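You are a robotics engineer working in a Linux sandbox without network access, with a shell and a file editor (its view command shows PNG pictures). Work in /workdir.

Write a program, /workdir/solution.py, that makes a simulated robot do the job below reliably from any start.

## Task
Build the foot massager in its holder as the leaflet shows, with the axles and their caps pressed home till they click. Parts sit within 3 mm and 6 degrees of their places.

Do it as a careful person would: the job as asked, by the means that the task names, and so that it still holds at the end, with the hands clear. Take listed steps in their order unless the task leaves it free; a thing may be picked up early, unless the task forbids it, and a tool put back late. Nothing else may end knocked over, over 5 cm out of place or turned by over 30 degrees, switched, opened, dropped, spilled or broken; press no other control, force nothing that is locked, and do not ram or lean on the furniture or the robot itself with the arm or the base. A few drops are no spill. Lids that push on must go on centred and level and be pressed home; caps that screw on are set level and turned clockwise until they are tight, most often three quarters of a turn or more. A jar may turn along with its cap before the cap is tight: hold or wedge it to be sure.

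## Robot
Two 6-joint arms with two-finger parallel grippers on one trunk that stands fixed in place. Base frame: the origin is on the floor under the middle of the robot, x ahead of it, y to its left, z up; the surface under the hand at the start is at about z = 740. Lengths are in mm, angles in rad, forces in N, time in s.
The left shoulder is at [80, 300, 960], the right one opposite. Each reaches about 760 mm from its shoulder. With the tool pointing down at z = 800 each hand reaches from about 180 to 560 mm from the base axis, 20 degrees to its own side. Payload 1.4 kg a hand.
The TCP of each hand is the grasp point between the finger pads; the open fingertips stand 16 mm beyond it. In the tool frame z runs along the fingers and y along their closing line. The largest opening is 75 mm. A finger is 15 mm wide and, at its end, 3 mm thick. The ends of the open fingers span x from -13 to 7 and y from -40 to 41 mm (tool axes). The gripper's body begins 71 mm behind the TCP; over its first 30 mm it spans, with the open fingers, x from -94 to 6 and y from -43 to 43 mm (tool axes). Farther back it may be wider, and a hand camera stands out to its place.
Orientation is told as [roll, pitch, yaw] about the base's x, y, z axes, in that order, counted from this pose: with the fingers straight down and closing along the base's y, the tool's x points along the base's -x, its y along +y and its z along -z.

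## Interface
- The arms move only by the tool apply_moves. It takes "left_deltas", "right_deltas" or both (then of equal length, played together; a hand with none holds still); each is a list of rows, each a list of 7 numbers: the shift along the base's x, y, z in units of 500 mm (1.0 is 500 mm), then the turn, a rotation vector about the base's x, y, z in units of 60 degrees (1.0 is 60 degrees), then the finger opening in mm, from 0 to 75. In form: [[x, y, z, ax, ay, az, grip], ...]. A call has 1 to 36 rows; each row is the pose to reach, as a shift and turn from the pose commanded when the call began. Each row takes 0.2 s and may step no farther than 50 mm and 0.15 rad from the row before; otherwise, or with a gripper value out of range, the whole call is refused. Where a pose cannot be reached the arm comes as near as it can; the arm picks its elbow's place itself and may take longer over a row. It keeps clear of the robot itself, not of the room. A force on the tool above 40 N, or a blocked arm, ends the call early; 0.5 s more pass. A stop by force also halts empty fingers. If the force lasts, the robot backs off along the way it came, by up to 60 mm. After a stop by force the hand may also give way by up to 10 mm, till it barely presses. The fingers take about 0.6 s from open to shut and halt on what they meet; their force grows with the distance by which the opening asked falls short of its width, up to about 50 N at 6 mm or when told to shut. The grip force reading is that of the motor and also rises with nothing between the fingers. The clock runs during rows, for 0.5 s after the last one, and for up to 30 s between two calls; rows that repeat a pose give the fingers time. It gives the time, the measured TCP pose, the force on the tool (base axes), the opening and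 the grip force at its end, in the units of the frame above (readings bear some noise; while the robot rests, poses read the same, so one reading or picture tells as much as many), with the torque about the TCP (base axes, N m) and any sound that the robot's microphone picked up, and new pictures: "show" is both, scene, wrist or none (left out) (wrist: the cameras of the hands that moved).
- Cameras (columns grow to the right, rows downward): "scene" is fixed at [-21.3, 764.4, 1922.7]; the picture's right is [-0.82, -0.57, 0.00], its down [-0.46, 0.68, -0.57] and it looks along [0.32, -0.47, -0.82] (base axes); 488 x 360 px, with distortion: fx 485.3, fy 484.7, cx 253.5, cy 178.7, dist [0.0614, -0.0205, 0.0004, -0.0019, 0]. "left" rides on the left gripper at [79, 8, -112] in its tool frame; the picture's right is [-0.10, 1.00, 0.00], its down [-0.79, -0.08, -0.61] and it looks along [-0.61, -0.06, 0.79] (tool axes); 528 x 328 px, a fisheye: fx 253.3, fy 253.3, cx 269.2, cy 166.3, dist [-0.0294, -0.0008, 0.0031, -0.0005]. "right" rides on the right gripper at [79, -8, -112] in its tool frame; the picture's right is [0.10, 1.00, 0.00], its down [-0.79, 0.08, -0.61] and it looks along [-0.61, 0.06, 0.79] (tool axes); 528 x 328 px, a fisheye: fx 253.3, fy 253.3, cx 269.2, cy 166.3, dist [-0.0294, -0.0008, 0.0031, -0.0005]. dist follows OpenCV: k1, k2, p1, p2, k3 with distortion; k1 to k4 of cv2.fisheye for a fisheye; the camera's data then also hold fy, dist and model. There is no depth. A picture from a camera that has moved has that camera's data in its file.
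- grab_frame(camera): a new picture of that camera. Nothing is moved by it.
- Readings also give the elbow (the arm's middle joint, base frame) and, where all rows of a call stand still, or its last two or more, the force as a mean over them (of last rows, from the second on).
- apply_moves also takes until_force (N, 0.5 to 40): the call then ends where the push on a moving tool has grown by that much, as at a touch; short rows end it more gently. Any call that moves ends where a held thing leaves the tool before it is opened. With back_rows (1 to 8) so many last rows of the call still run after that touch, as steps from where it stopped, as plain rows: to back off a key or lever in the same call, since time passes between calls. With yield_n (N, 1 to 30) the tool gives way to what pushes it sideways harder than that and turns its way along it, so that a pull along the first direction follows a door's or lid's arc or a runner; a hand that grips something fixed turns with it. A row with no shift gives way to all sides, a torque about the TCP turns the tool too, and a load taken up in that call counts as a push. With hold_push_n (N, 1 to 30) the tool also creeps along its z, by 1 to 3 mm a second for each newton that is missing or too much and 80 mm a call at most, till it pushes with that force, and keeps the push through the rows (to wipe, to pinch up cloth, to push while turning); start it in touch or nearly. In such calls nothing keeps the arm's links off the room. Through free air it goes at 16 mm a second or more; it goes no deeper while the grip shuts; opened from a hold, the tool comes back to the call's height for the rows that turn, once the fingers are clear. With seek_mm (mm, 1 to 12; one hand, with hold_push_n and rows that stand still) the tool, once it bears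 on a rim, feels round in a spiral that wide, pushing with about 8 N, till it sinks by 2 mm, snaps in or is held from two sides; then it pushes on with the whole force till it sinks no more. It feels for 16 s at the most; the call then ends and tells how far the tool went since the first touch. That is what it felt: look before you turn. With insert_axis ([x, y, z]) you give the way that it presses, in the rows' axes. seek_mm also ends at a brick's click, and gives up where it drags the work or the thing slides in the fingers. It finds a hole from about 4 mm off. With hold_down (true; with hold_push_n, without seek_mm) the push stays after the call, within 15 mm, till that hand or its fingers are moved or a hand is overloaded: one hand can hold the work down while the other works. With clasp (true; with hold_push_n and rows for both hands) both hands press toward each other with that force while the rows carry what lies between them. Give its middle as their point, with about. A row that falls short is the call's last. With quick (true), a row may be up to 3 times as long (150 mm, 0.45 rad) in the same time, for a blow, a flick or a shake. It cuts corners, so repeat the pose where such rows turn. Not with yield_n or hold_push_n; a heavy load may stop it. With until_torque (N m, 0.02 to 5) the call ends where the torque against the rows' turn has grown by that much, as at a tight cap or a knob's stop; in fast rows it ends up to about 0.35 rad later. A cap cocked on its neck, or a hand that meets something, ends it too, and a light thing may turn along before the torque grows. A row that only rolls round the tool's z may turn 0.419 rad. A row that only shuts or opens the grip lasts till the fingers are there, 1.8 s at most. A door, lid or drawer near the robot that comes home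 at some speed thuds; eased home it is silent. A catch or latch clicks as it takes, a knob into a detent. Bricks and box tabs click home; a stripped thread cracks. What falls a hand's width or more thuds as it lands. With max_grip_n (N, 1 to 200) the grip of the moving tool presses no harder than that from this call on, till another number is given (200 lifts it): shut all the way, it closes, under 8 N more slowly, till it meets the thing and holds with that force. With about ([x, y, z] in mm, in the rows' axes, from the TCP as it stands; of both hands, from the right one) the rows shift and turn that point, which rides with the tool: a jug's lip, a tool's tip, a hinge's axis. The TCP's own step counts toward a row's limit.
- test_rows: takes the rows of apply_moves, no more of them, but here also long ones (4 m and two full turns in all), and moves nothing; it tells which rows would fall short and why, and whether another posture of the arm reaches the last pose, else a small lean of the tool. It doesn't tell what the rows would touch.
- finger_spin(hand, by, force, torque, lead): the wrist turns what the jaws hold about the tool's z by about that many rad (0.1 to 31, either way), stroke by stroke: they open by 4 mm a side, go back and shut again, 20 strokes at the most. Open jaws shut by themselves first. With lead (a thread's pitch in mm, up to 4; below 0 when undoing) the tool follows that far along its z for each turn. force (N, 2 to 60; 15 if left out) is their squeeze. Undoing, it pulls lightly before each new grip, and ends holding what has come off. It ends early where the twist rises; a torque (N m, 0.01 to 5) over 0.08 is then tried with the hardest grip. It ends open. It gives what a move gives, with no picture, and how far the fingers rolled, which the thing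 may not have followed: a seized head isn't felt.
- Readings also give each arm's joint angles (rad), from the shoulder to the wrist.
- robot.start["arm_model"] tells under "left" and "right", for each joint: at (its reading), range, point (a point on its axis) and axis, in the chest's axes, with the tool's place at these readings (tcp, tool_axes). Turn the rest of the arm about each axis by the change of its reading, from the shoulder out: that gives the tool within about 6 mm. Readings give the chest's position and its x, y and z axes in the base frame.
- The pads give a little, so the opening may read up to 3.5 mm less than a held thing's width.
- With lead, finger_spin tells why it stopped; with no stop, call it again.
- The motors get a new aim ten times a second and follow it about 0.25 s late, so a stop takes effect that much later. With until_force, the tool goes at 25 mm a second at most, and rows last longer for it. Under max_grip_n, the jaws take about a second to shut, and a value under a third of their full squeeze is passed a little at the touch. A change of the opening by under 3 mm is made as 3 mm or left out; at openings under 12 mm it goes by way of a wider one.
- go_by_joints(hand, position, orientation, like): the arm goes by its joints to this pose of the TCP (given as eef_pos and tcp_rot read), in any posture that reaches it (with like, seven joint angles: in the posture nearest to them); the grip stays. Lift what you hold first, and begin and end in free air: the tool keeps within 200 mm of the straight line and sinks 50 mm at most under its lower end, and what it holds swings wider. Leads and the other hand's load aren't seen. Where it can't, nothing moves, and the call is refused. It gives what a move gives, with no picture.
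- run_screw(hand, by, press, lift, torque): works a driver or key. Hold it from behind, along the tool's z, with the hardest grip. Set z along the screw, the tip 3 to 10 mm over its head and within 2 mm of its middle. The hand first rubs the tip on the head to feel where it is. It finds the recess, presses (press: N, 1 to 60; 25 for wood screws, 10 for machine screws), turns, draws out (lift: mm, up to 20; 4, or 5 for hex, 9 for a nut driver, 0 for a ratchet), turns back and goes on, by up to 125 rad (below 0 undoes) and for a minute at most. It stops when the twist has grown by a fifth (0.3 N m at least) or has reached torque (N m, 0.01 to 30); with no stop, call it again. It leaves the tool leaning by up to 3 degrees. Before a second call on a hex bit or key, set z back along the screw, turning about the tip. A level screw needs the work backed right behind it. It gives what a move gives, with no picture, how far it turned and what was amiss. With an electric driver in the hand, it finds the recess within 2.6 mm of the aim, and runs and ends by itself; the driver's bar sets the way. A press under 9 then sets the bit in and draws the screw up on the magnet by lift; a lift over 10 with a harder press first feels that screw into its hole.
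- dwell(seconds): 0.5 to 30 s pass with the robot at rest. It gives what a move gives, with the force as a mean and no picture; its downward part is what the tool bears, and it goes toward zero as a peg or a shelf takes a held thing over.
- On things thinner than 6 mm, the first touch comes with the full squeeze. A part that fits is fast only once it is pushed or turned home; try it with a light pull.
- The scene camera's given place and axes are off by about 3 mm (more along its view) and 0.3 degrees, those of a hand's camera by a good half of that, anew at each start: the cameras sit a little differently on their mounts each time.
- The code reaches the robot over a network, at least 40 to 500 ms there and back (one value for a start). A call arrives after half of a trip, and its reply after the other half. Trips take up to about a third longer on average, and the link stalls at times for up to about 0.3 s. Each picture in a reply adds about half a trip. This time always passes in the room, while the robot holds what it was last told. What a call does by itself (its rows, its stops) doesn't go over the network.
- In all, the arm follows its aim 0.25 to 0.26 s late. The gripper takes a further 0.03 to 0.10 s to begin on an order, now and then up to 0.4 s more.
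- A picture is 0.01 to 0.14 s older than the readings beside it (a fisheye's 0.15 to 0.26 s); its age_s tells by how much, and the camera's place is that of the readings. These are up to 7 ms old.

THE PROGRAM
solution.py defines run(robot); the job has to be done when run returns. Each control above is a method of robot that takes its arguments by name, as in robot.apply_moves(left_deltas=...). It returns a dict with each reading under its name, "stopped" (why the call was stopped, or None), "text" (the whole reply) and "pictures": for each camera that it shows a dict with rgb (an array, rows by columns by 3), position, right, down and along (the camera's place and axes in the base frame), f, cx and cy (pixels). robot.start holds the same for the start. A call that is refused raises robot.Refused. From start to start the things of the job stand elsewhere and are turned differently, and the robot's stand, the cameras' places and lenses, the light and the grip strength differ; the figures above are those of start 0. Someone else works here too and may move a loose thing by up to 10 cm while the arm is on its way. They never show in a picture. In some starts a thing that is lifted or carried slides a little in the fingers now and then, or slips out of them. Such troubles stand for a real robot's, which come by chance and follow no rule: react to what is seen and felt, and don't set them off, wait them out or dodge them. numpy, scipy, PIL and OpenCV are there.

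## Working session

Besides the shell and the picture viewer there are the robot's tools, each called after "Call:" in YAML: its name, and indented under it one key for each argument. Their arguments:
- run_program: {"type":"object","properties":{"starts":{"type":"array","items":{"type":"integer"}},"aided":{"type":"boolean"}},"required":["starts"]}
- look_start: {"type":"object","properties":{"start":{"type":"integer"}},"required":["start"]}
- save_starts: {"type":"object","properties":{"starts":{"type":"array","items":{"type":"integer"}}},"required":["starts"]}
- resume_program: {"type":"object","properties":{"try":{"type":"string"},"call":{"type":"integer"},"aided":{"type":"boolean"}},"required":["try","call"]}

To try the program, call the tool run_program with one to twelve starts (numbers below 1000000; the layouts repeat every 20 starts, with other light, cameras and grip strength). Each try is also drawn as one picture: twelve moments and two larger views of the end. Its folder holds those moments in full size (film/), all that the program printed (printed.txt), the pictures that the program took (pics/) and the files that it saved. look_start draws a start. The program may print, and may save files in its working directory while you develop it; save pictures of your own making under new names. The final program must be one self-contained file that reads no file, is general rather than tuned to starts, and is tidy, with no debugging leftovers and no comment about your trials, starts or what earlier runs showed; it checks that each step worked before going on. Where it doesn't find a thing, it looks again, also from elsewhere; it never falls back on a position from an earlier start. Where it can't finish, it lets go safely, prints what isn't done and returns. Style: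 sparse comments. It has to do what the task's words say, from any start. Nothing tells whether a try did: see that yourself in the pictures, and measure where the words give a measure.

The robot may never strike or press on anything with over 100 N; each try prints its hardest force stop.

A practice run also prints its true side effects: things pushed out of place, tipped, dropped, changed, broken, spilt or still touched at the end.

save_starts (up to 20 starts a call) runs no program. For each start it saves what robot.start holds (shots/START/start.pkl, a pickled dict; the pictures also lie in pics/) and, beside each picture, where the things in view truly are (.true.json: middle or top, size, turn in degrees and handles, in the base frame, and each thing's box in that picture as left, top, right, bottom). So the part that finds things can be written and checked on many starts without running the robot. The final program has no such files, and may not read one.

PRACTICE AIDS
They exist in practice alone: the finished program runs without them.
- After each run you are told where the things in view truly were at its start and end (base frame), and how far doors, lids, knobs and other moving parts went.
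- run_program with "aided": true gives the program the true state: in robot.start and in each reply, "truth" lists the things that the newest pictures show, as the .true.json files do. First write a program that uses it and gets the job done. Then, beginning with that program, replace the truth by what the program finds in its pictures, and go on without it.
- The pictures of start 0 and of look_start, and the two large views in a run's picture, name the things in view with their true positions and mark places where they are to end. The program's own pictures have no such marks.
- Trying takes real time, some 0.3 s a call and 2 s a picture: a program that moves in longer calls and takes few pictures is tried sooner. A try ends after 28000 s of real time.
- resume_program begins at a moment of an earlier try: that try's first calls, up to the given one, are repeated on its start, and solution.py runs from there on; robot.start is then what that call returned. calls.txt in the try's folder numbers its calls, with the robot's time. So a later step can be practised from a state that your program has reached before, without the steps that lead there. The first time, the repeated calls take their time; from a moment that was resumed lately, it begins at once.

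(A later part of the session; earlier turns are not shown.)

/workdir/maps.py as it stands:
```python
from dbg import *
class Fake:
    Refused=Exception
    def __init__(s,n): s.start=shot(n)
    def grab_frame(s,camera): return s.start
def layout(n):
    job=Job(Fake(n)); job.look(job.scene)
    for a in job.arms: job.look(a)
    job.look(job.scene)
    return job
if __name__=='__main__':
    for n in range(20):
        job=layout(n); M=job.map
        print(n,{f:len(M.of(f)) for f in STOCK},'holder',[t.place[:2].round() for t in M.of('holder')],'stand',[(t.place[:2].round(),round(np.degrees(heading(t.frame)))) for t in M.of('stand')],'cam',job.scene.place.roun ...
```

```bash
cd /workdir && python3 build.py && awk 'length>120{print FILENAME": "FNR}' solution.py; python3 -m pyflakes solution.py 2>&1 | head; grep -n "#" solution.py | head -40; grep -n "print(" solution.py; grep -nE "open\(|pickle|truth|json" solution.py; cat src/90_job.py
```

```text
2242 lines
python3.13: No module named pyflakes
115:# Each kind has its origin in the middle of its underside. A block is (half length, half width, corner, bottom, top).
165:# The robot's shelf, trunk and shoulders, with the margin that it keeps.
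361:# What the motors do not tell: joint zeros, tool place and turn, base place and tilt, sag, and play.
1327:# The leaflet's steps: what goes on the three axles, and how high above the base board.
1335:# At the edge of its reach the hand takes a board leaning sideways by this much, but only to set it down nearer.
1387:# Far from the robot a board can only be fitted with the fingers nearly level, a hold that the table does not allow.
1615:# Slacks and spreads: three shifts in mm and three turns in rad.
2076:            # What slips out over its place may fall into it; the next look will tell.
2153:            print(f"Trying again: {trouble}.")
2238:        print(f"Giving up: {trouble}.")
2241:    print("Not fitted: " + "; ".join(undone) + "." if undone else "The massager is built.")
# Slacks and spreads: three shifts in mm and three turns in rad.
ROUGH = np.array([2.5, 2.5, 2.5, 0.04, 0.04, 0.04])
FINE = np.array([0.8, 0.8, 3.0, 0.02, 0.02, 0.15])
PLUMB = np.array([1.4, 1.4, 4.0, 0.1, 0.1, 0.2])
DRAWN = np.array([3.0, 3.0, 4.0, 0.012, 0.012, 0.1])
BOARD = np.array([1, 1, 1, 1, 1, 0.1])
SEATED = np.array([0.6, 0.6, 1.2, 0.006, 0.006, 0.005])
STUCK = np.array([1.5, 1.5, 3.0, 0.02, 0.03, 0.01])
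SLIDE = np.array([1.5, 0.2, 1.5, 0.01, 0.04, 0.01])
PATIENCE = 40


class Job(Rig):
    def __init__(self, robot):
        super().__init__(robot)
        self.plan, self.failures, self.slips, self.sought = Planner(self), 0, 0, 0
        self.steps = [[Seat(kind, k - len(kinds) // 2, height) for k, kind in enumerate(kinds)]
                      for kinds, height in STEPS]
        self.seats = [seat for step in self.steps for seat in step]

    @property
    def clicked(self):
        return "snap" in self.sounds or "click" in self.sounds

    def survey(self):
        for arm in self.arms:
            self.drive(arm, np.linspace(arm.angles, self.perch(arm, np.degrees(arm.angles[0])), 10))
        self.overview(0)
        for arm in self.arms:
            for waist, roll in ((30, 0), (25, 70), (-15, -70), (-30, 0)):
                self.drive(arm, np.linspace(arm.angles, self.perch(arm, waist, roll), 10), 40)
                self.look(arm)
        self.overview(1)
        self.scour(lambda: all(len(self.map.of(family)) >= count for family, count in STOCK.items()))
        if not self.map.of("holder"):
            raise Trouble("the holder is not to be seen")
        self.holder = self.map.of("holder")[0]

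    def overview(self, which):
        for arm in self.arms:
            self.park(arm, self.asides(arm)[which])
        self.look(self.scene)

    def scour(self, found):
        """Looks over the table, from above and then patch by patch, until found() holds."""
        for which in (0, 1):
            if not found():
                self.overview(which)
        for y, x in grid((-110, 110, -330, 330, -550, 550), (280, 540)):
            if found():
                return
            arm = self.peer(np.array([x, y, TABLE]), 330, 1.0)
            if arm:
                self.look(arm)

    def peer(self, target, distance, steepness):
        """Aims the nearer hand's camera at a place on the table; gives that arm if it got there."""
        def worth(eyes):
            return -3 * np.abs(unit(eyes - target)[:, 2] - steepness) - 3.3 * np.abs(norm(eyes - target) / distance - 1)

        arm = self.arms[int(target[1] < 0)]
        self.park(self.other(arm))
        return arm if self.observe(arm, target[None], worth) else None

    def examine(self, part):
        """Finds a fallen part anew from close by, where it shows which way up it lies."""
        arm = self.peer(part.hulls()[0].mean(0), 150 + part.kind.height / 2, 0.75)
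        if arm:
            known = list(self.map.things)
            self.map.lose(part)
            self.look(arm)
            for thing in self.map.things:
                thing.examined |= thing not in known

    def loose(self, kind=None):
        """The free parts of a kind, or else all that lie on the table."""
        return [part for part in self.map.things if part.parent in (None, *self.map.of("stand"))
                and (part.kind is kind if kind else part.kind.family in ("roller", "board", "cap"))]

    def make_way(self, arm, postures):
        other = self.other(arm)
        if not self.apart(other, other.angles, [arm.balls(q, 75) for q in postures]):
            self.park(other)

    def go(self, arm, frame, *later):
        postures = arm.posture(np.array([frame, *later]))
        self.make_way(arm, postures)
        self.travel(arm, postures[0])

    def sight(self, arm, part, kind):
        self.map.loosen(part, [1, 1, 0, 0, 0, 0.02])
        self.look(arm)
        if part not in self.map.things or part.gainsaid or part.kind is not kind:
            raise Missing(f"the {kind.name} is not where it was")

    def land(self, arm, goal):
        """Takes the open hand the last bit of its way, slowly, as the fingertips may meet the table first."""
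        self.glide(arm, goal, 2.5)
        if arm.force[2] > 5:
            goal = shifted(goal, np.clip(arm.frame[2, 3] - goal[2, 3], 0, 5) * UP)
            self.ease(arm)
        self.settle(arm, goal, np.zeros(3), ROUGH)

    def take(self, arm, part, goal):
        kind, local, giver = part.kind, inverse(part.frame) @ goal, self.other(arm)
        arm.grip = OPENING[kind.family]
        part.tries += 1
        if part is giver.load:
            self.drive(arm, self.route(arm, arm.posture(approach(kind, goal))))
        else:
            self.go(arm, approach(kind, goal), goal)
        self.sight(arm, part, kind)
        if np.isinf(self.plan.strain(arm, (part.frame @ local)[None], arm.grip, 0, skip=[part])[0]):
            raise Trouble(f"something is in the way of the {kind.name}")
        self.glide(arm, bump(arm.frame, 0.75 * gap(part.frame @ local, arm.frame)))
        self.sight(arm, part, kind)
        self.land(arm, part.frame @ local)
        self.grip(arm, 0)
        if not arm.holds(kind):
            self.grip(arm, OPENING[kind.family])
            self.glide(arm, approach(kind, arm.frame))
            raise Missing(f"the {kind.name} is not between the fingers")
        self.map.hand_over(part, arm)
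        arm.load, part.tries = part, 0
        twist = np.array([0.03, 0.02, 0.03]) + abs(goal[2, 1]) * np.array([0.5, 0, 0.5])
        self.map.loosen(part, np.r_[0.7, 2, 0.7, twist * (kind is not CAP)])
        if part is giver.load:
            giver.load = None
            self.let_go(giver, kind)
        self.measure(arm)

    def fetch(self, parts, seat, now=True):
        arm, part, goal = self.plan.fetch(parts, seat, now)
        stand = part.parent
        try:
            self.take(arm, part, goal)
        except Missing:
            if stand and part.tries > 1 and part in self.map.things:
                self.lose(part)
            raise
        if stand:
            self.draw_out(arm, stand)
        else:
            self.lift(arm, 52)
        return arm

    def draw_out(self, arm, stand):
        """A tilted axle jams and takes the stand along. The hand nods as it rises, so it sets out leaning back."""
        part, pitch = arm.load, arm.chain(arm.q)[2][1]
        start = pose(part.place, spin(-0.02 * pitch) @ turn(2, heading(part.frame))) @ inverse(part.local)
        self.map.loosen(stand, [4, 4, 0, 0, 0, 0.05])
        with contextlib.suppress(Trouble):
            self.settle(arm, start, part.local[:3, 3], DRAWN)
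            self.lift(arm, 52)
        if arm.holds(AXLE) and arm.frame[2, 3] < start[2, 3] + 32:
            with contextlib.suppress(Trouble):
                self.glide(arm, start, 8)
            self.map.hand_over(part, stand)
            arm.load, part.tries = None, 1
            self.let_go(arm, AXLE)
            raise Trouble("the axle sticks in the stand")

    def supply(self, seat):
        """Gets a part for the seat into a hand."""
        self.look(self.scene)
        self.scour(lambda: self.loose(seat.kind) and (self.sought == self.slips or not self.map.lost))
        self.sought = self.slips
        for part in self.loose(seat.kind):
            if part.fallen and not part.examined and part in self.map.things:
                self.examine(part)
        for part in self.loose(seat.kind):
            self.plan.orient(part)
        if len(self.loose(seat.kind)) == 1:
            obstacle = self.plan.obstacle(self.loose(seat.kind)[0], self.loose())
            if obstacle:
                self.set_aside(obstacle)
        return self.fetch(self.loose(seat.kind), seat)

    def seat_for(self, part):
        return [seat for seat in self.seats if seat.kind is part.kind][-1]

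    def set_aside(self, part):
        self.put_down(self.fetch([part], self.seat_for(part), now=False))

    def put_down(self, arm):
        self.leave(arm, self.plan.deliver(arm, self.seat_for(arm.load), now=False)[1])

    def hand_on(self, arm, seat):
        give, take = self.plan.meeting(arm, seat)
        local = inverse(give @ arm.load.local) @ take
        self.go(arm, give)
        self.ease(arm)
        self.check(arm, [arm])
        self.take(self.other(arm), arm.load, arm.load.frame @ local)

    def lift(self, arm, height):
        lifted = raised(arm.frame, height)
        for _ in range(3):
            if lifted[2, 3] - arm.frame[2, 3] > 6:
                self.glide(arm, lifted, 10)

    def check(self, arm, eyes):
        """Finds the load anew in the fingers, where it may have slid."""
        part = arm.load
        if arm.holds(part.kind):
            modes = lever(part.local[:3, 3]).T * np.repeat([1, part.kind is not CAP], 3)[:, None]
            self.map.loosen(part, SLIDE[:, None] * modes)
            slips = np.vstack([SLIDE[:, None] * modes / 2, 0.07 * modes[4], 7 * arm.frame[2, :3] @ modes[:3]])
            self.map.fit(self.measure(*eyes), [part], [(part, slips)])
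        if not arm.holds(part.kind):
            raise Trouble(f"the {part.kind.name} has slipped out")

    def let_go(self, arm, kind):
        self.grip(arm, 2 * kind.block[1] + 16)
        self.glide(arm, approach(kind, arm.frame))

    def leave(self, arm, goal):
        part = arm.load
        spot = goal @ part.local
        self.go(arm, shifted(goal, 45 * UP), goal)
        self.check(arm, [arm])
        self.glide(arm, shifted(spot, 6 * UP) @ inverse(part.local))
        self.settle(arm, shifted(spot, -1 * UP) @ inverse(part.local), np.zeros(3), ROUGH)
        place = np.r_[part.place[:2], TABLE + part.kind.block[1] * (lean(spot) > 45)]
        self.map.put(part, None, pose(place, spot[:3, :3]), [3, 3, 0.15, 0.002, 0.002, 0.06])
        arm.load = None
        self.let_go(arm, part.kind)
        self.look(arm)

    def framework(self):
        """The seats of the axles and boards that stand in the holder."""
        return [seat for seat in self.seats if seat.part and seat.part.parent is self.holder]

    def sway(self):
        """Allows for the axles to lean: they do so at a touch and stay so, and each board ties them closer."""
        seats, modes = self.framework(), np.zeros((len(self.map.doubt), 3))
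        for seat in seats:
            rise = seat.height + AXLE_DEPTH
            modes[seat.part.index, :2] = lever(rise * UP)[:, 3:5]
            if seat.kind is AXLE:
                modes[seat.part.index[3], 2] = seat.slot
                self.map.loosen(seat.part, np.array([0, 0, 0, 0.012, 0.012, 0]) / 4 ** max(len(seats) - 3, 0))
            else:
                modes[seat.part.index[4:], 1:] = np.diag([0, -rise / PITCH])
        self.map.doubt += 0.008 ** 2 * modes @ modes.T

    def enter(self, seat):
        """Enters the part in the map at its seat; rollers and caps go with their axle."""
        if seat.kind.family in ("roller", "cap"):
            axle = self.steps[0][seat.slot + 1]
            self.map.put(seat.part, axle.part, inverse(axle.local) @ seat.local, SEATED)
        else:
            self.map.put(seat.part, self.holder, seat.local, SEATED)

    def release(self, arm, seat):
        """Lets go of the load at its seat; a rail that is not heard to land may have stuck where it was."""
        part, held = seat.part, inverse(self.holder.frame) @ seat.part.frame
        arm.load = None
        self.enter(seat)
        self.let_go(arm, seat.kind)
        if seat.kind is RAIL and "thud" not in self.sounds:
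            self.map.put(part, self.holder, held, STUCK)
            self.map.fit([self.view(arm)], [part])
            if part.support > 0.3:
                seat.done = False
            else:
                self.enter(seat)

    def offset(self, seat):
        """How far the top of a fitted part is off its place, in the holder's axes."""
        top = seat.kind.height * UP
        return carry(inverse(self.holder.frame @ seat.local) @ seat.part.frame, top) - top

    def splay(self):
        """The step that centres a board over the axles, and how far the worst tip is then off its hole."""
        tips = np.array([self.offset(axle)[:2] for axle in self.steps[0]])
        yaw = (tips[2, 1] - tips[0, 1]) / 2 / PITCH
        tips[:, 1] -= yaw * PITCH * np.array([-1, 0, 1])
        middle = (tips.min(0) + tips.max(0)) / 2
        return np.r_[middle, 0, 0, 0, yaw], norm(tips - middle).max()

    def mouth(self, seat, plumb=False):
        """Where the underside of the part first meets what it fits on or in; with plumb, were all upright."""
        local = seat.local @ pose(seat.entry * UP)
        if seat.kind is CAP and not plumb:
            board = self.steps[-2][0]
            local[:2, 3] = carry(board.part.local @ inverse(board.local), local[:3, 3])[:2]
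        elif seat.kind.family == "board" and not plumb:
            local = bump(local, self.splay()[0])
        elif seat.kind.family == "roller" and not plumb:
            local = shifted(local, self.offset(self.steps[0][seat.slot + 1]))
        return self.holder.frame @ local

    def aligned(self, arm, seat, rise, plumb=False):
        """The tool pose that holds the load on the axis of its seat, this far above the mouth."""
        mouth = self.mouth(seat, plumb)
        yaw = heading(inverse(mouth) @ arm.load.frame)
        if seat.kind.family == "board":
            yaw = np.pi * round(yaw / np.pi)
        return mouth @ standing(0, 0, yaw, rise) @ inverse(arm.load.local)

    def depth(self, arm, seat):
        """How far the load has passed the mouth; of a board, its highest hole."""
        holes = grid((-PITCH, PITCH), (0,), (0,)) * (seat.kind.family == "board")
        return -carry(inverse(self.mouth(seat)) @ arm.load.frame, holes)[:, 2].max()

    def backdrop(self, eyes, point):
        """For each eye, how near its line of sight passes the parts that lie behind the point."""
        spots = point + unit(point - eyes)[:, None] * np.arange(40, 500, 20)[:, None]
        return np.min([block_distance(carry(inverse(thing.frame), spots), thing.kind.block).min(1)
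                       for thing in self.map.things if thing.kind is not LEAFLET and thing.parent not in self.arms], 0)

    def watch(self, arm, seat, postures):
        """Brings the other camera to where it sees the mouth from the side."""
        other, target = self.other(arm), self.mouth(seat)[:3, 3]
        sight = unit((target - (arm.truly(postures[0]) @ arm.camera)[:3, 3]) * [1, 1, 0])

        def worth(eyes):
            way = unit(target - eyes)
            merit = -np.abs(norm(target - eyes) - 190) / 100 - 2 * np.abs(way @ sight) - 2 * np.abs(way[:, 2] + 0.4)
            if seat.kind is AXLE:
                merit += self.backdrop(eyes, target + 0.9 * seat.hover * UP).clip(0, 20) / 20 * (abs(way @ sight) < 0.7)
            return merit

        targets = target + grid((0,), (0,), (-30, seat.hover + 10))
        if seat.kind is RAIL:
            targets = np.vstack([targets, carry(self.mouth(seat), grid((-PITCH, PITCH), (0,), (0,)))])
        if not other.load and self.observe(other, targets, worth, [arm.balls(q, 50) for q in postures]):
            return [arm, other]
        self.make_way(arm, postures)
        return [arm]

    def swing(self, arm, seat, rise):
        """The posture from which the shoulder alone, which keeps to its arc, lowers the load into the mouth."""
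        q = arm.posture(self.aligned(arm, seat, 0))
        rate = lever(arm.load.place - arm.frame[:3, 3]) @ arm.jacobian(q) @ SHOULDER
        return q + SHOULDER * rise / rate[2], rate

    def line_up(self, arm, seat, eyes):
        """Holds the load just over the mouth; after a miss, a little aside, each time another way."""
        self.sway()
        self.check(arm, eyes)
        self.drive(arm, np.linspace(arm.angles, self.swing(arm, seat, 11)[0], 8)[1:], 8)
        self.ease(arm)
        aside = turn(2, 2.4 * seat.misses)[0] * min(0.6 * seat.misses, 1.6)
        slack = FINE * BOARD ** (seat.kind.family == "board")
        for _ in range(4):
            self.measure(*eyes)
            q, rate = self.swing(arm, seat, 7)
            if seat.kind is RAIL and self.splay()[1] > 2.1 + self.plan.whim:
                raise Trouble("the axles lean too far for the rail")
            if self.settle(arm, shifted(arm.truly(q), aside), arm.load.local[:3, 3], slack, rate) < 3:
                break

    def dip(self, arm, seat, depth):
        """Lowers the load by the shoulder alone, to this depth or until something holds it up."""
        start, first, rate = arm.q, self.depth(arm, seat), self.swing(arm, seat, 0)[1][2]
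        aim, reached = start + SHOULDER * arm.drag(start), first
        for stride in (max(4.5 - first, 3), *[3 if seat.kind in PUSH else 14] * 4):
            give = (start - arm.q)[1] * rate - (reached - first)
            if reached > depth - 1 or give > (3.5 if reached < 4 or seat.kind is AXLE else 7):
                break
            aim = aim - SHOULDER * min(stride, depth - reached) / rate
            self.send(arm, arm.spaced(np.array([arm.aim, aim]), 4))
            reached = self.depth(arm, seat)
            if arm.force[2] > 4.5:
                break

    def true_up(self, arm, seat):
        """Draws the axles upright by the load that sits on them."""
        local = arm.load.local
        point = carry(local, inverse(local)[2, 3] * UP)
        slack = PLUMB * BOARD ** (seat.kind.family == "board")
        with contextlib.suppress(Trouble):
            if self.settle(arm, self.aligned(arm, seat, -self.depth(arm, seat), plumb=True), point, slack):
                tied = seat.kind.family == "board" or len(self.framework()) > 3
                for other in self.framework():
                    if tied or other.slot == seat.slot:
                        self.enter(other)
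                self.sway()

    def press(self, arm, least, most):
        """Pushes the load straight down, harder and harder, till it clicks."""
        start = arm.q.copy()
        least, most = np.minimum([least, most], arm.might(arm.q[None])[0])
        with contextlib.suppress(Trouble):
            for force in np.linspace(least, most, int((most - least) / 3.5) + 2):
                if self.clicked or arm.force[2] > 33:
                    break
                self.send(arm, arm.spaced(np.array([arm.aim, arm.pushing(start, force)]), 10), rest=2)
        with contextlib.suppress(Trouble):
            self.send(arm, arm.spaced(np.array([arm.aim, (arm.q + start) / 2]), 15))
        return self.clicked

    def thread(self, arm, seat, eyes):
        """Rollers and boards slide home by themselves once they are well on all their axles."""
        board = seat.kind.family == "board"
        self.dip(arm, seat, max(THREAD, self.depth(arm, seat) + 10))
        if board:
            self.check(arm, eyes)
        seat.done = self.depth(arm, seat) > (12 if board else 7)
        seat.part = arm.load if seat.done else None
        if seat.done:
            self.true_up(arm, seat)

    def plant(self, arm, seat, eyes):
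        """An axle that has gone in but has not clicked stays in: pulling it would lift the base board."""
        if seat.done:
            return self.true_up(arm, seat)
        if not seat.part:
            self.dip(arm, seat, 12)
            touch = self.depth(arm, seat)
            if touch > 10 or not self.press(arm, 8, 18) and self.depth(arm, seat) < touch + 2:
                arm.load.local = arm.load.local @ pose((touch - 1) * UP)
                return
        seat.part = arm.load
        seat.done = self.clicked or self.press(arm, 18, PUSH[AXLE])

    def cap(self, arm, seat, eyes):
        """A cap is pressed with the axles upright, and they are left so."""
        if not seat.part:
            self.dip(arm, seat, 5.5)
            self.measure(*eyes)
            if self.depth(arm, seat) < 3.5:
                return
        seat.part = arm.load
        with contextlib.suppress(Trouble):
            if not seat.done:
                self.true_up(arm, seat)
                self.dip(arm, seat, 8)
                self.press(arm, 8, PUSH[CAP])
                self.sway()
                self.check(arm, eyes)
            if seat.done or self.clicked or self.depth(arm, seat) > 5:
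                self.true_up(arm, seat)
            else:
                seat.part = None
        seat.done |= self.clicked

    def attach(self, arm, seat, eyes):
        self.sounds = ""
        {AXLE: self.plant, CAP: self.cap}.get(seat.kind, self.thread)(arm, seat, eyes)
        if not seat.part:
            seat.misses += 1
            self.glide(arm, self.aligned(arm, seat, seat.hover - 15), 8)

    def fit(self, arm, seat, goal):
        rises = seat.entry + np.array([[seat.hover], [-min(THREAD, seat.entry)]])
        postures = arm.posture(shifted(goal, rises * UP))
        postures = np.vstack([postures, arm.pushing(postures[1], PUSH.get(seat.kind, 0) * np.array([[0.5], [1]]))])
        self.make_way(arm, postures[:1])
        self.travel(arm, postures[0])
        try:
            eyes = self.watch(arm, seat, postures)
            for _ in range(4):
                self.line_up(arm, seat, eyes)
                self.attach(arm, seat, eyes)
                if seat.part:
                    return
            raise Trouble(f"{seat} does not go on")
        finally:
            # What slips out over its place may fall into it; the next look will tell.
            if not arm.holds(seat.kind):
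                seat.part = arm.load
            if seat.part:
                self.release(arm, seat)

    def redo(self, seat):
        """Grips a part that is already in the massager, to set it right."""
        part = seat.part
        goal, arm = self.plan.take_over(part)
        postures = arm.pushing(arm.posture(goal), PUSH.get(seat.kind, 0) * np.array([[0], [0.5], [1]]))
        self.make_way(arm, postures)
        self.sway()
        try:
            self.take(arm, part, goal)
        except Missing:
            if part.tries > 1 and not seat.done:
                self.lose(part)
            raise
        try:
            self.attach(arm, seat, self.watch(arm, seat, postures))
        finally:
            if seat.part:
                self.release(arm, seat)

    def crooked(self, seats, limit):
        """The seat, if any, whose part leans off its place by more than the limit."""
        worst = max(seats, key=lambda seat: norm(self.offset(seat)[:2]))
        return worst if norm(self.offset(worst)[:2]) > limit else None

    def lose(self, part):
        self.map.lose(part)
        self.slips += 1
        for seat in self.seats:
            if seat.part is part:
                seat.part, seat.done = None, False

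    def recover(self):
        """Notes what has slipped out of a hand, and lifts the hands clear."""
        for arm in self.arms:
            with contextlib.suppress(Trouble):
                if arm.load:
                    self.ease(arm)
            if arm.load and not arm.holds(arm.load.kind):
                self.lose(arm.load)
                arm.load = None
            with contextlib.suppress(Trouble):
                if not arm.load and arm.grip == 0:
                    self.grip(arm, min(arm.width + 16, 75))
                if arm.frame[2, 3] < TABLE + 290:
                    self.lift(arm, 40)

    def advance(self, seat):
        """Takes the next step toward filling the seat."""
        if seat.part and seat.kind not in PUSH:
            self.inspect([seat])
        if seat.part:
            return seat.done or self.redo(seat)
        arm = next((arm for arm in self.arms if arm.load), None) or self.supply(seat)
        if arm.load.kind is not seat.kind:
            return self.put_down(arm)
        action, goal = self.plan.deliver(arm, seat)
        if action == "fit":
            self.fit(arm, seat, goal)
        elif action == "pass":
            self.hand_on(arm, seat)
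        else:
            self.leave(arm, goal)

    def attempt(self, step, *arguments):
        try:
            step(*arguments)
            return True
        except Trouble as trouble:
            self.failures += 1
            if self.failures > PATIENCE:
                raise
            print(f"Trying again: {trouble}.")
            self.recover()
            return False

    def straighten(self, seats, limit):
        for _ in seats:
            if self.crooked(seats, limit):
                self.attempt(self.redo, self.crooked(seats, limit))

    def mount(self, seat):
        self.plan.whim = 0.0
        for _ in range(12):
            if not seat.done and not self.attempt(self.advance, seat):
                self.plan.whim += 0.7
                if seat.kind is RAIL and any(arm.load for arm in self.arms):
                    self.straighten(self.steps[0], 1.5)
        if not seat.done:
            raise Trouble(f"{seat} could not be fitted")

    def clear_up(self):
        """Moves the parts that the massager would cut off."""
        for _ in range(6):
            arm = next((arm for arm in self.arms if arm.load), None)
            part = arm or next(filter(self.plan.stranded, self.loose()), None)
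            if not part:
                return
            self.attempt(self.put_down if arm else self.set_aside, part)

    def inspect(self, step):
        """Looks at the parts of a step from the front, for any that has stuck on the way down."""
        middle = carry(self.holder.frame, (BASE_TOP + max(step[0].height, 0) + step[0].kind.height / 2) * UP)
        front = self.holder.frame[:3, 1] * -np.sign(self.holder.frame[0, 1])
        targets = middle + grid((0,), (-65, 65), (-20, 30))

        def worth(eyes):
            way = unit(eyes - middle)
            return -np.abs(norm(eyes - middle) - 220) / 100 + 3 * way @ front - 2 * np.abs(way[:, 2] - 0.3)

        arm = self.arms[int(middle[1] < 0)]
        self.park(self.other(arm))
        if self.observe(arm, targets, worth):
            self.sway()
            view, = self.measure(arm)
            for seat in step if step[0].kind not in PUSH else ():
                if self.map.vacant(view, seat.part):
                    self.map.fit([view], astray=[(seat.part, np.array([1, 1, seat.entry / 2, 0.01, 0.03, 0.01]))])
                seat.done = self.offset(seat)[2] < 4
                if self.map.vacant(view, seat.part):
                    self.lose(seat.part)

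    def build(self):
        if not self.holder:
            self.survey()
            self.clear_up()
        for step in self.steps:
            rounds = itertools.count(1)
            while not all(seat.done for seat in step):
                if next(rounds) > 4:
                    raise Trouble(f"the {step[0].kind.name} and its like do not stay in place")
                for seat in step[::-1]:
                    self.mount(seat)
                self.attempt(self.inspect, step)
        for _ in range(2):
            if self.crooked(self.steps[-1], 2.0):
                self.attempt(self.redo, self.crooked(self.steps[-1], 2.0))
                self.attempt(self.inspect, self.steps[-1])

    def withdraw(self):
        """Sets down what a hand still holds and takes both hands out of the way."""
        for arm in self.arms * 2:
            try:
                if arm.load:
                    self.leave(arm, self.plan.unload(arm))
            except Trouble:
                self.recover()
        for arm in self.arms * 2:
            with contextlib.suppress(Trouble):
                self.park(arm)


def run(robot):
    job = Job(robot)
    try:
        job.build()
    except Trouble as trouble:
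        print(f"Giving up: {trouble}.")
    job.withdraw()
    undone = [str(seat) for seat in job.seats if not seat.done]
    print("Not fitted: " + "; ".join(undone) + "." if undone else "The massager is built.")
```

```bash
cd /workdir && cp solution.py final_050.py && rm -rf src_050 && cp -r src src_050 && python3 dry.py 2 6 2>&1 | tail -5; tail -5 solution.py
```

```text
2  S[308.   0.]l[455. 405.] l l r | r l l | r r r | l | l l l | r l r | lr | l1 r1 ? | 34s
6  r r r | r r r | r r r | r>l | r r r | r r r | r>l | r1 r1 r1 | 28s
    except Trouble as trouble:
        print(f"Giving up: {trouble}.")
    job.withdraw()
    undone = [str(seat) for seat in job.seats if not seat.done]
    print("Not fitted: " + "; ".join(undone) + "." if undone else "The massager is built.")
```

Call:
run_program:
  starts: [62,63,64,65,86,87]

```text
start 62: the program ran to its end; ended at 168 s after 73 calls; force stops 0; side effects: none; picture: runs/050_start62/film.png
truly, at the start (base frame, mm): ribbed roller middle [277.0, 190.0, 761.0], turned 111.0 degrees; knobbed roller middle [214.0, -158.0, 761.0], turned -95.0 degrees; ribbed roller middle [509.0, -26.0, 761.0], turned -156.0 degrees; knobbed roller middle [317.0, -273.0, 761.0], turned -161.0 degrees; ribbed roller middle [323.0, 265.0, 761.0], turned -100.0 degrees; knobbed roller middle [291.0, -122.0, 761.0], turned -23.0 degrees; middle rail middle [242.0, -3.0, 747.0], turned -91.0 degrees; knobbed roller middle [393.0, -406.0, 761.0], turned -62.0 degrees; ribbed roller middle [498.0, 39.0, 761.0], turned -167.0 degrees; knobbed roller middle [480.0, -89.0, 761.0], turned -10.0 degrees; ribbed roller middle [278.0, -350.0, 761.0], turned -133.0 degrees; knobbed roller middle [353.0, 404.0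, 761.0], turned 93.0 degrees; ribbed roller middle [355.0, 207.0, 761.0], turned -2.0 degrees; end board middle [230.0, 378.0, 749.0], turned -90.0 degrees; wooden axle middle [462.0, -192.0, 860.0], turned -85.0 degrees; wooden axle middle [466.0, -240.0, 860.0], turned -85.0 degrees
truly, at the end (base frame, mm): ribbed roller middle [277.0, 190.0, 761.0], turned 111.0 degrees; knobbed roller middle [214.0, -158.0, 761.0], turned -95.0 degrees; ribbed roller middle [509.0, -26.0, 761.0], turned -156.0 degrees; knobbed roller middle [317.0, -273.0, 761.0], turned -161.0 degrees; ribbed roller middle [323.0, 265.0, 761.0], turned -100.0 degrees; knobbed roller middle [291.0, -122.0, 761.0], turned -23.0 degrees; middle rail middle [242.0, -3.0, 747.0], turned -91.0 degrees; knobbed roller middle [393.0, -406.0, 761.0], turned -62.0 degrees; ribbed roller middle [498.0, 39.0, 761.0], turned -167.0 degrees; knobbed roller middle [480.0, -89.0, 761.0], turned -10.0 degrees; ribbed roller middle [278.0, -350.0, 761.0], turned -133.0 degrees; knobbed roller middle [353.0, 404.0, 761.0], turned 93.0 degrees; ribbed roller middle [355.0, 207.0, 761.0], turned -2.0 degrees; end board middle [230.0, 378.0, 749.0], turned -90.0 degrees; wooden axle middle [515.0, -224.0, 860.0], turned -114.0 degrees; wooden axle middle [501.0, -270.0, 860.0], turned -123.0 degrees
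Giving up: the holder is not to be seen.
Not fitted: the axle at -14 mm over hole 1; the axle at -14 mm over hole 2; the axle at -14 mm over hole 3; the ribbed roller at 0 mm over hole 1; the knobbed roller at 0 mm over hole 2; the ribbed roller at 0 mm over hole 3; the knobbed roller at 42 mm over hole 1; the ribbed roller at 42 mm over hole 2; the knobbed roller at 42 mm over hole 3; the middle rail at 84 mm over hole 2; the knobbed roller at 98 mm over hole 1; the ribbed roller at 98 mm over hole 2; the knobbed roller at 98 mm over hole 3; the ribbed roller at 140 mm over hole 1; the knobbed roller at 140 mm over hole 2; the ribbed roller at 140 mm over hole 3; the end board at 182 mm over hole 2; the cap at 201 mm over hole 1; the cap at 201 mm over hole 2; the cap at 201 mm over hole 3.

start 63: the program ran to its end; ended at 1482 s after 732 calls; force stops 0; side effects: none; picture: runs/050_start63/film.png
truly, at the start (base frame, mm): ribbed roller middle [395.0, 218.0, 761.0], turned -116.0 degrees; knobbed roller middle [352.0, -389.0, 761.0], turned 58.0 degrees; ribbed roller middle [535.0, -47.0, 761.0], turned 46.0 degrees; knobbed roller middle [545.0, -269.0, 761.0], turned 57.0 degrees; ribbed roller middle [270.0, 295.0, 761.0], turned 82.0 degrees; knobbed roller middle [462.0, 91.0, 761.0], turned -109.0 degrees; middle rail middle [282.0, -159.0, 747.0], turned 171.0 degrees; knobbed roller middle [467.0, -360.0, 761.0], turned 43.0 degrees; ribbed roller middle [570.0, 53.0, 761.0], turned -115.0 degrees; knobbed roller middle [405.0, -552.0, 761.0], turned 143.0 degrees; ribbed roller middle [245.0, -273.0, 761.0], turned 156.0 degrees; knobbed roller middle [511.0, 207.0, 761.0], turned 25.0 degrees; ribbed roller middle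 [565.0, -165.0, 761.0], turned -37.0 degrees; end board middle [289.0, 132.0, 749.0], turned -102.0 degrees; wooden axle middle [569.0, -350.0, 860.0], turned -79.0 degrees; wooden axle middle [578.0, -397.0, 860.0], turned -79.0 degrees
truly, at the end (base frame, mm): ribbed roller middle [430.0, -147.0, 785.0], turned -113.0 degrees; knobbed roller middle [429.0, -147.0, 883.0], turned -162.0 degrees; ribbed roller middle [429.0, -54.0, 925.0], turned 87.0 degrees; knobbed roller middle [429.0, -101.0, 925.0], turned 152.0 degrees; ribbed roller middle [429.0, -100.0, 883.0], turned 72.0 degrees; knobbed roller middle [429.0, -100.0, 785.0], turned -54.0 degrees; middle rail middle [429.0, -100.0, 855.0], turned -89.0 degrees; knobbed roller middle [430.0, -146.0, 827.0], turned 64.0 degrees; ribbed roller middle [429.0, -100.0, 827.0], turned -161.0 degrees; knobbed roller middle [429.0, -54.0, 827.0], turned -145.0 degrees; ribbed roller middle [429.0, -147.0, 925.0], turned -145.0 degrees; knobbed roller middle [429.0, -54.0, 883.0], turned 19.0 degrees; ribbed roller middle [429.0, -54.0, 785.0], turned -20.0 degrees; end board middle [429.0, -100.0, 955.0], turned -90.0 degrees; axle cap middle [429.0, -101.0, 973.0], turned -8.0 degrees; axle cap middle [429.0, -147.0, 973.0], turned 74.0 degrees
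The massager is built.

start 64: the program ran to its end; ended at 1315 s after 731 calls; force stops 0; side effects: none; picture: runs/050_start64/film.png
truly, at the start (base frame, mm): ribbed roller middle [460.0, 92.0, 761.0], turned -59.0 degrees; knobbed roller middle [368.0, -384.0, 761.0], turned 82.0 degrees; ribbed roller middle [501.0, 167.0, 761.0], turned 113.0 degrees; knobbed roller middle [526.0, -256.0, 761.0], turned -128.0 degrees; ribbed roller middle [508.0, 280.0, 761.0], turned -136.0 degrees; knobbed roller middle [535.0, 76.0, 761.0], turned -149.0 degrees; middle rail middle [291.0, -10.0, 747.0], turned -139.0 degrees; knobbed roller middle [259.0, -180.0, 761.0], turned -86.0 degrees; ribbed roller middle [564.0, 151.0, 761.0], turned 165.0 degrees; knobbed roller middle [260.0, -390.0, 761.0], turned 113.0 degrees; ribbed roller middle [362.0, -294.0, 761.0], turned -41.0 degrees; knobbed roller middle [541.0, -66.0, 761.0], turned -6.0 degrees; ribbed roller middle [574.0, -170.0, 761.0], turned -97.0 degrees; end board middle [277.0, 177.0, 749.0], turned -98.0 degrees; wooden axle middle [548.0, -355.0, 860.0], turned -113.0 degrees; wooden axle middle [530.0, -399.0, 860.0], turned -113.0 degrees
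truly, at the end (base frame, mm): ribbed roller middle [430.0, -147.0, 785.0], turned -65.0 degrees; knobbed roller middle [430.0, -147.0, 827.0], turned -141.0 degrees; ribbed roller middle [430.0, -101.0, 883.0], turned 34.0 degrees; knobbed roller middle [430.0, -101.0, 785.0], turned -147.0 degrees; ribbed roller middle [430.0, -147.0, 925.0], turned -152.0 degrees; knobbed roller middle [430.0, -101.0, 925.0], turned -117.0 degrees; middle rail middle [430.0, -101.0, 855.0], turned -90.0 degrees; knobbed roller middle [430.0, -55.0, 827.0], turned -65.0 degrees; ribbed roller middle [430.0, -55.0, 925.0], turned 128.0 degrees; knobbed roller middle [430.0, -147.0, 883.0], turned -91.0 degrees; ribbed roller middle [430.0, -101.0, 827.0], turned 102.0 degrees; knobbed roller middle [431.0, -55.0, 883.0], turned 30.0 degrees; ribbed roller middle [430.0, -55.0, 785.0], turned -72.0 degrees; end board middle [430.0, -101.0, 955.0], turned -90.0 degrees; axle cap middle [430.0, -147.0, 973.0], turned -55.0 degrees; axle cap middle [430.0, -101.0, 973.0], turned -106.0 degrees
The massager is built.

start 65: the program ran to its end; ended at 1171 s after 679 calls; force stops 0; side effects: none; picture: runs/050_start65/film.png
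truly, at the start (base frame, mm): ribbed roller middle [505.0, 246.0, 761.0], turned -95.0 degrees; knobbed roller middle [225.0, 209.0, 761.0], turned 155.0 degrees; ribbed roller middle [425.0, 374.0, 761.0], turned 173.0 degrees; knobbed roller middle [299.0, -186.0, 761.0], turned -77.0 degrees; ribbed roller middle [315.0, 562.0, 761.0], turned 1.0 degrees; knobbed roller middle [354.0, 338.0, 761.0], turned -60.0 degrees; middle rail middle [249.0, 77.0, 747.0], turned 84.0 degrees; knobbed roller middle [369.0, -118.0, 761.0], turned -25.0 degrees; ribbed roller middle [508.0, 123.0, 761.0], turned -29.0 degrees; knobbed roller middle [595.0, -212.0, 761.0], turned -95.0 degrees; ribbed roller middle [533.0, 14.0, 761.0], turned -166.0 degrees; knobbed roller middle [500.0, 532.0, 761.0], turned -125.0 degrees; ribbed roller middle [407.0, 453.0, 761.0], turned -113.0 degrees; end board middle [214.0, 465.0, 749.0], turned 146.0 degrees; wooden axle middle [497.0, -74.0, 860.0], turned -86.0 degrees; wooden axle middle [501.0, -122.0, 860.0], turned -86.0 degrees
truly, at the end (base frame, mm): ribbed roller middle [380.0, 196.0, 785.0], turned -88.0 degrees; knobbed roller middle [380.0, 150.0, 925.0], turned -167.0 degrees; ribbed roller middle [379.0, 195.0, 925.0], turned 163.0 degrees; knobbed roller middle [380.0, 195.0, 827.0], turned -59.0 degrees; ribbed roller middle [380.0, 104.0, 785.0], turned -56.0 degrees; knobbed roller middle [379.0, 196.0, 883.0], turned 169.0 degrees; middle rail middle [379.0, 149.0, 855.0], turned 91.0 degrees; knobbed roller middle [380.0, 149.0, 785.0], turned -66.0 degrees; ribbed roller middle [380.0, 150.0, 827.0], turned -10.0 degrees; knobbed roller middle [380.0, 103.0, 883.0], turned -37.0 degrees; ribbed roller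 middle [380.0, 103.0, 925.0], turned -141.0 degrees; knobbed roller middle [380.0, 103.0, 827.0], turned 152.0 degrees; ribbed roller middle [380.0, 150.0, 883.0], turned 112.0 degrees; end board middle [379.0, 149.0, 955.0], turned -90.0 degrees; axle cap middle [380.0, 103.0, 973.0], turned 7.0 degrees; axle cap middle [380.0, 149.0, 973.0], turned 110.0 degrees
The massager is built.

start 86: the program ran to its end; ended at 1613 s after 790 calls; force stops 0; side effects: none; picture: runs/050_start86/film.png
truly, at the start (base frame, mm): ribbed roller middle [379.0, -276.0, 761.0], turned -6.0 degrees; knobbed roller middle [475.0, -420.0, 761.0], turned -63.0 degrees; ribbed roller middle [296.0, -217.0, 761.0], turned 63.0 degrees; knobbed roller middle [374.0, -352.0, 761.0], turned -18.0 degrees; ribbed roller middle [515.0, 194.0, 761.0], turned -74.0 degrees; knobbed roller middle [347.0, -132.0, 761.0], turned 124.0 degrees; middle rail middle [627.0, -288.0, 747.0], turned 63.0 degrees; knobbed roller middle [344.0, -593.0, 761.0], turned 109.0 degrees; ribbed roller middle [562.0, 80.0, 761.0], turned -149.0 degrees; knobbed roller middle [576.0, -460.0, 761.0], turned 172.0 degrees; ribbed roller middle [444.0, -617.0, 761.0], turned -33.0 degrees; knobbed roller middle [516.0, -90.0, 761.0], turned 18.0 degrees; ribbed roller middle [610.0, -20.0, 761.0], turned -19.0 degrees; end board middle [401.0, 53.0, 749.0], turned -142.0 degrees; wooden axle middle [529.0, -526.0, 860.0], turned -88.0 degrees; wooden axle middle [531.0, -574.0, 860.0], turned -88.0 degrees
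truly, at the end (base frame, mm): ribbed roller middle [480.0, -251.0, 883.0], turned 98.0 degrees; knobbed roller middle [480.0, -251.0, 785.0], turned -22.0 degrees; ribbed roller middle [480.0, -250.0, 827.0], turned 38.0 degrees; knobbed roller middle [480.0, -297.0, 827.0], turned -110.0 degrees; ribbed roller middle [480.0, -297.0, 925.0], turned -52.0 degrees; knobbed roller middle [479.0, -205.0, 883.0], turned -147.0 degrees; middle rail middle [480.0, -250.0, 855.0], turned 91.0 degrees; knobbed roller middle [479.0, -205.0, 827.0], turned 163.0 degrees; ribbed roller middle [479.0, -205.0, 925.0], turned -119.0 degrees; knobbed roller middle [480.0, -251.0, 925.0], turned -177.0 degrees; ribbed roller middle [479.0, -205.0, 785.0], turned 17.0 degrees; knobbed roller middle [480.0, -297.0, 883.0], turned 92.0 degrees; ribbed roller middle [480.0, -296.0, 785.0], turned 19.0 degrees; end board middle [480.0, -250.0, 955.0], turned -89.0 degrees; axle cap middle [480.0, -251.0, 973.0], turned 172.0 degrees; axle cap middle [480.0, -297.0, 973.0], turned 80.0 degrees
Trying again: the middle rail is not where it was.
The massager is built.

start 87: the program ran to its end; ended at 1544 s after 858 calls; force stops 0; side effects: none; picture: runs/050_start87/film.png
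truly, at the start (base frame, mm): ribbed roller middle [658.0, -37.0, 761.0], turned 82.0 degrees; knobbed roller middle [487.0, -350.0, 761.0], turned -149.0 degrees; ribbed roller middle [551.0, 234.0, 761.0], turned 113.0 degrees; knobbed roller middle [478.0, -82.0, 761.0], turned -146.0 degrees; ribbed roller middle [433.0, 255.0, 761.0], turned -77.0 degrees; knobbed roller middle [639.0, 198.0, 761.0], turned 135.0 degrees; middle rail middle [386.0, 34.0, 747.0], turned -133.0 degrees; knobbed roller middle [422.0, -240.0, 761.0], turned -81.0 degrees; ribbed roller middle [368.0, 199.0, 761.0], turned 94.0 degrees; knobbed roller middle [400.0, -115.0, 761.0], turned -20.0 degrees; ribbed roller middle [630.0, 118.0, 761.0], turned -99.0 degrees; knobbed roller middle [555.0, 301.0, 761.0], turned -137.0 degrees; ribbed roller middle [415.0, 407.0, 761.0], turned 159.0 degrees; end board middle [598.0, 427.0, 749.0], turned 153.0 degrees; wooden axle middle [623.0, -202.0, 860.0], turned -84.0 degrees; wooden axle middle [628.0, -250.0, 860.0], turned -84.0 degrees
truly, at the end (base frame, mm): ribbed roller middle [530.0, 4.0, 925.0], turned 115.0 degrees; knobbed roller middle [530.0, 4.0, 827.0], turned -127.0 degrees; ribbed roller middle [530.0, 49.0, 883.0], turned 72.0 degrees; knobbed roller middle [530.0, 49.0, 925.0], turned -159.0 degrees; ribbed roller middle [530.0, 4.0, 785.0], turned 171.0 degrees; knobbed roller middle [530.0, 96.0, 827.0], turned 74.0 degrees; middle rail middle [530.0, 50.0, 855.0], turned 90.0 degrees; knobbed roller middle [530.0, 4.0, 883.0], turned -106.0 degrees; ribbed roller middle [530.0, 50.0, 827.0], turned 1.0 degrees; knobbed roller middle [530.0, 49.0, 785.0], turned -37.0 degrees; ribbed roller middle [531.0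, 96.0, 925.0], turned -103.0 degrees; knobbed roller middle [531.0, 96.0, 883.0], turned -127.0 degrees; ribbed roller middle [530.0, 96.0, 785.0], turned 34.0 degrees; end board middle [530.0, 49.0, 955.0], turned 89.0 degrees; axle cap middle [530.0, 50.0, 973.0], turned 25.0 degrees; axle cap middle [530.0, 96.0, 973.0], turned -123.0 degrees
Trying again: the left arm was stopped (stopped in row 10 (left hand): the held thing left the tool; the commanded pose is now the measured one).
Trying again: the middle rail is not where it was.
The massager is built.
```

```bash
cd /workdir && cmp solution.py final_050.py && ls runs/050_start62 runs/050_start62/pics | head -90 && cat runs/050_start62/calls.txt | head -80
```

```text
runs/050_start62:
calls.txt
film
film.png
pics
printed.txt
solution.py

runs/050_start62/pics:
000_left.json
000_left.png
000_right.json
000_right.png
000_scene.json
000_scene.png
006_scene.json
006_scene.png
008_left.json
008_left.png
011_left.json
011_left.png
014_left.json
014_left.png
016_left.json
016_left.png
019_right.json
019_right.png
021_right.json
021_right.png
024_right.json
024_right.png
026_right.json
026_right.png
030_scene.json
030_scene.png
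034_scene.json
034_scene.png
038_scene.json
038_scene.png
043_right.json
043_right.png
047_right.json
047_right.png
052_left.json
052_left.png
056_left.json
056_left.png
062_right.json
062_right.png
065_right.json
065_right.png
070_left.json
070_left.png
074_left.json
074_left.png
079_right.json
079_right.png
082_right.json
082_right.png
087_left.json
087_left.png
091_left.json
091_left.png
1 1.8 s apply_moves
2 3.6 s apply_moves
3 5.0 s apply_moves
4 6.3 s apply_moves
5 6.4 s grab_frame
6 9.4 s apply_moves
7 9.6 s grab_frame
8 13.6 s apply_moves
9 13.8 s grab_frame
10 18.6 s apply_moves
11 18.8 s grab_frame
12 22.8 s apply_moves
13 23.0 s grab_frame
14 26.4 s apply_moves
15 26.5 s grab_frame
16 30.8 s apply_moves
17 30.9 s grab_frame
18 35.9 s apply_moves
19 36.0 s grab_frame
20 40.2 s apply_moves
21 40.3 s grab_frame
22 43.7 s apply_moves
23 46.4 s apply_moves
24 46.5 s grab_frame
25 51.7 s apply_moves
26 54.4 s apply_moves
27 54.5 s grab_frame
28 59.4 s apply_moves
29 62.1 s apply_moves
30 62.2 s grab_frame
31 65.9 s apply_moves
32 71.0 s apply_moves
33 72.0 s apply_moves
34 72.1 s grab_frame
35 80.5 s apply_moves
36 81.5 s apply_moves
37 81.6 s grab_frame
38 86.2 s apply_moves
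39 89.6 s apply_moves
40 90.7 s apply_moves
41 90.8 s grab_frame
42 98.9 s apply_moves
43 99.9 s apply_moves
44 100.0 s grab_frame
45 105.5 s apply_moves
46 110.7 s apply_moves
47 111.8 s apply_moves
48 111.9 s grab_frame
49 116.0 s apply_moves
50 117.0 s apply_moves
51 117.1 s grab_frame
52 122.5 s apply_moves
53 127.5 s apply_moves
54 128.6 s apply_moves
55 128.7 s grab_frame
56 132.8 s apply_moves
57 133.8 s apply_moves
58 133.9 s grab_frame
59 138.9 s apply_moves
60 142.9 s apply_moves
61 144.0 s apply_moves
62 144.1 s grab_frame
63 147.8 s apply_moves
64 148.8 s apply_moves
65 149.0 s grab_frame
66 153.8 s apply_moves
67 157.0 s apply_moves
68 158.1 s apply_moves
69 158.2 s grab_frame
70 161.9 s apply_moves
71 162.9 s apply_moves
72 163.1 s grab_frame
73 167.9 s apply_moves
```

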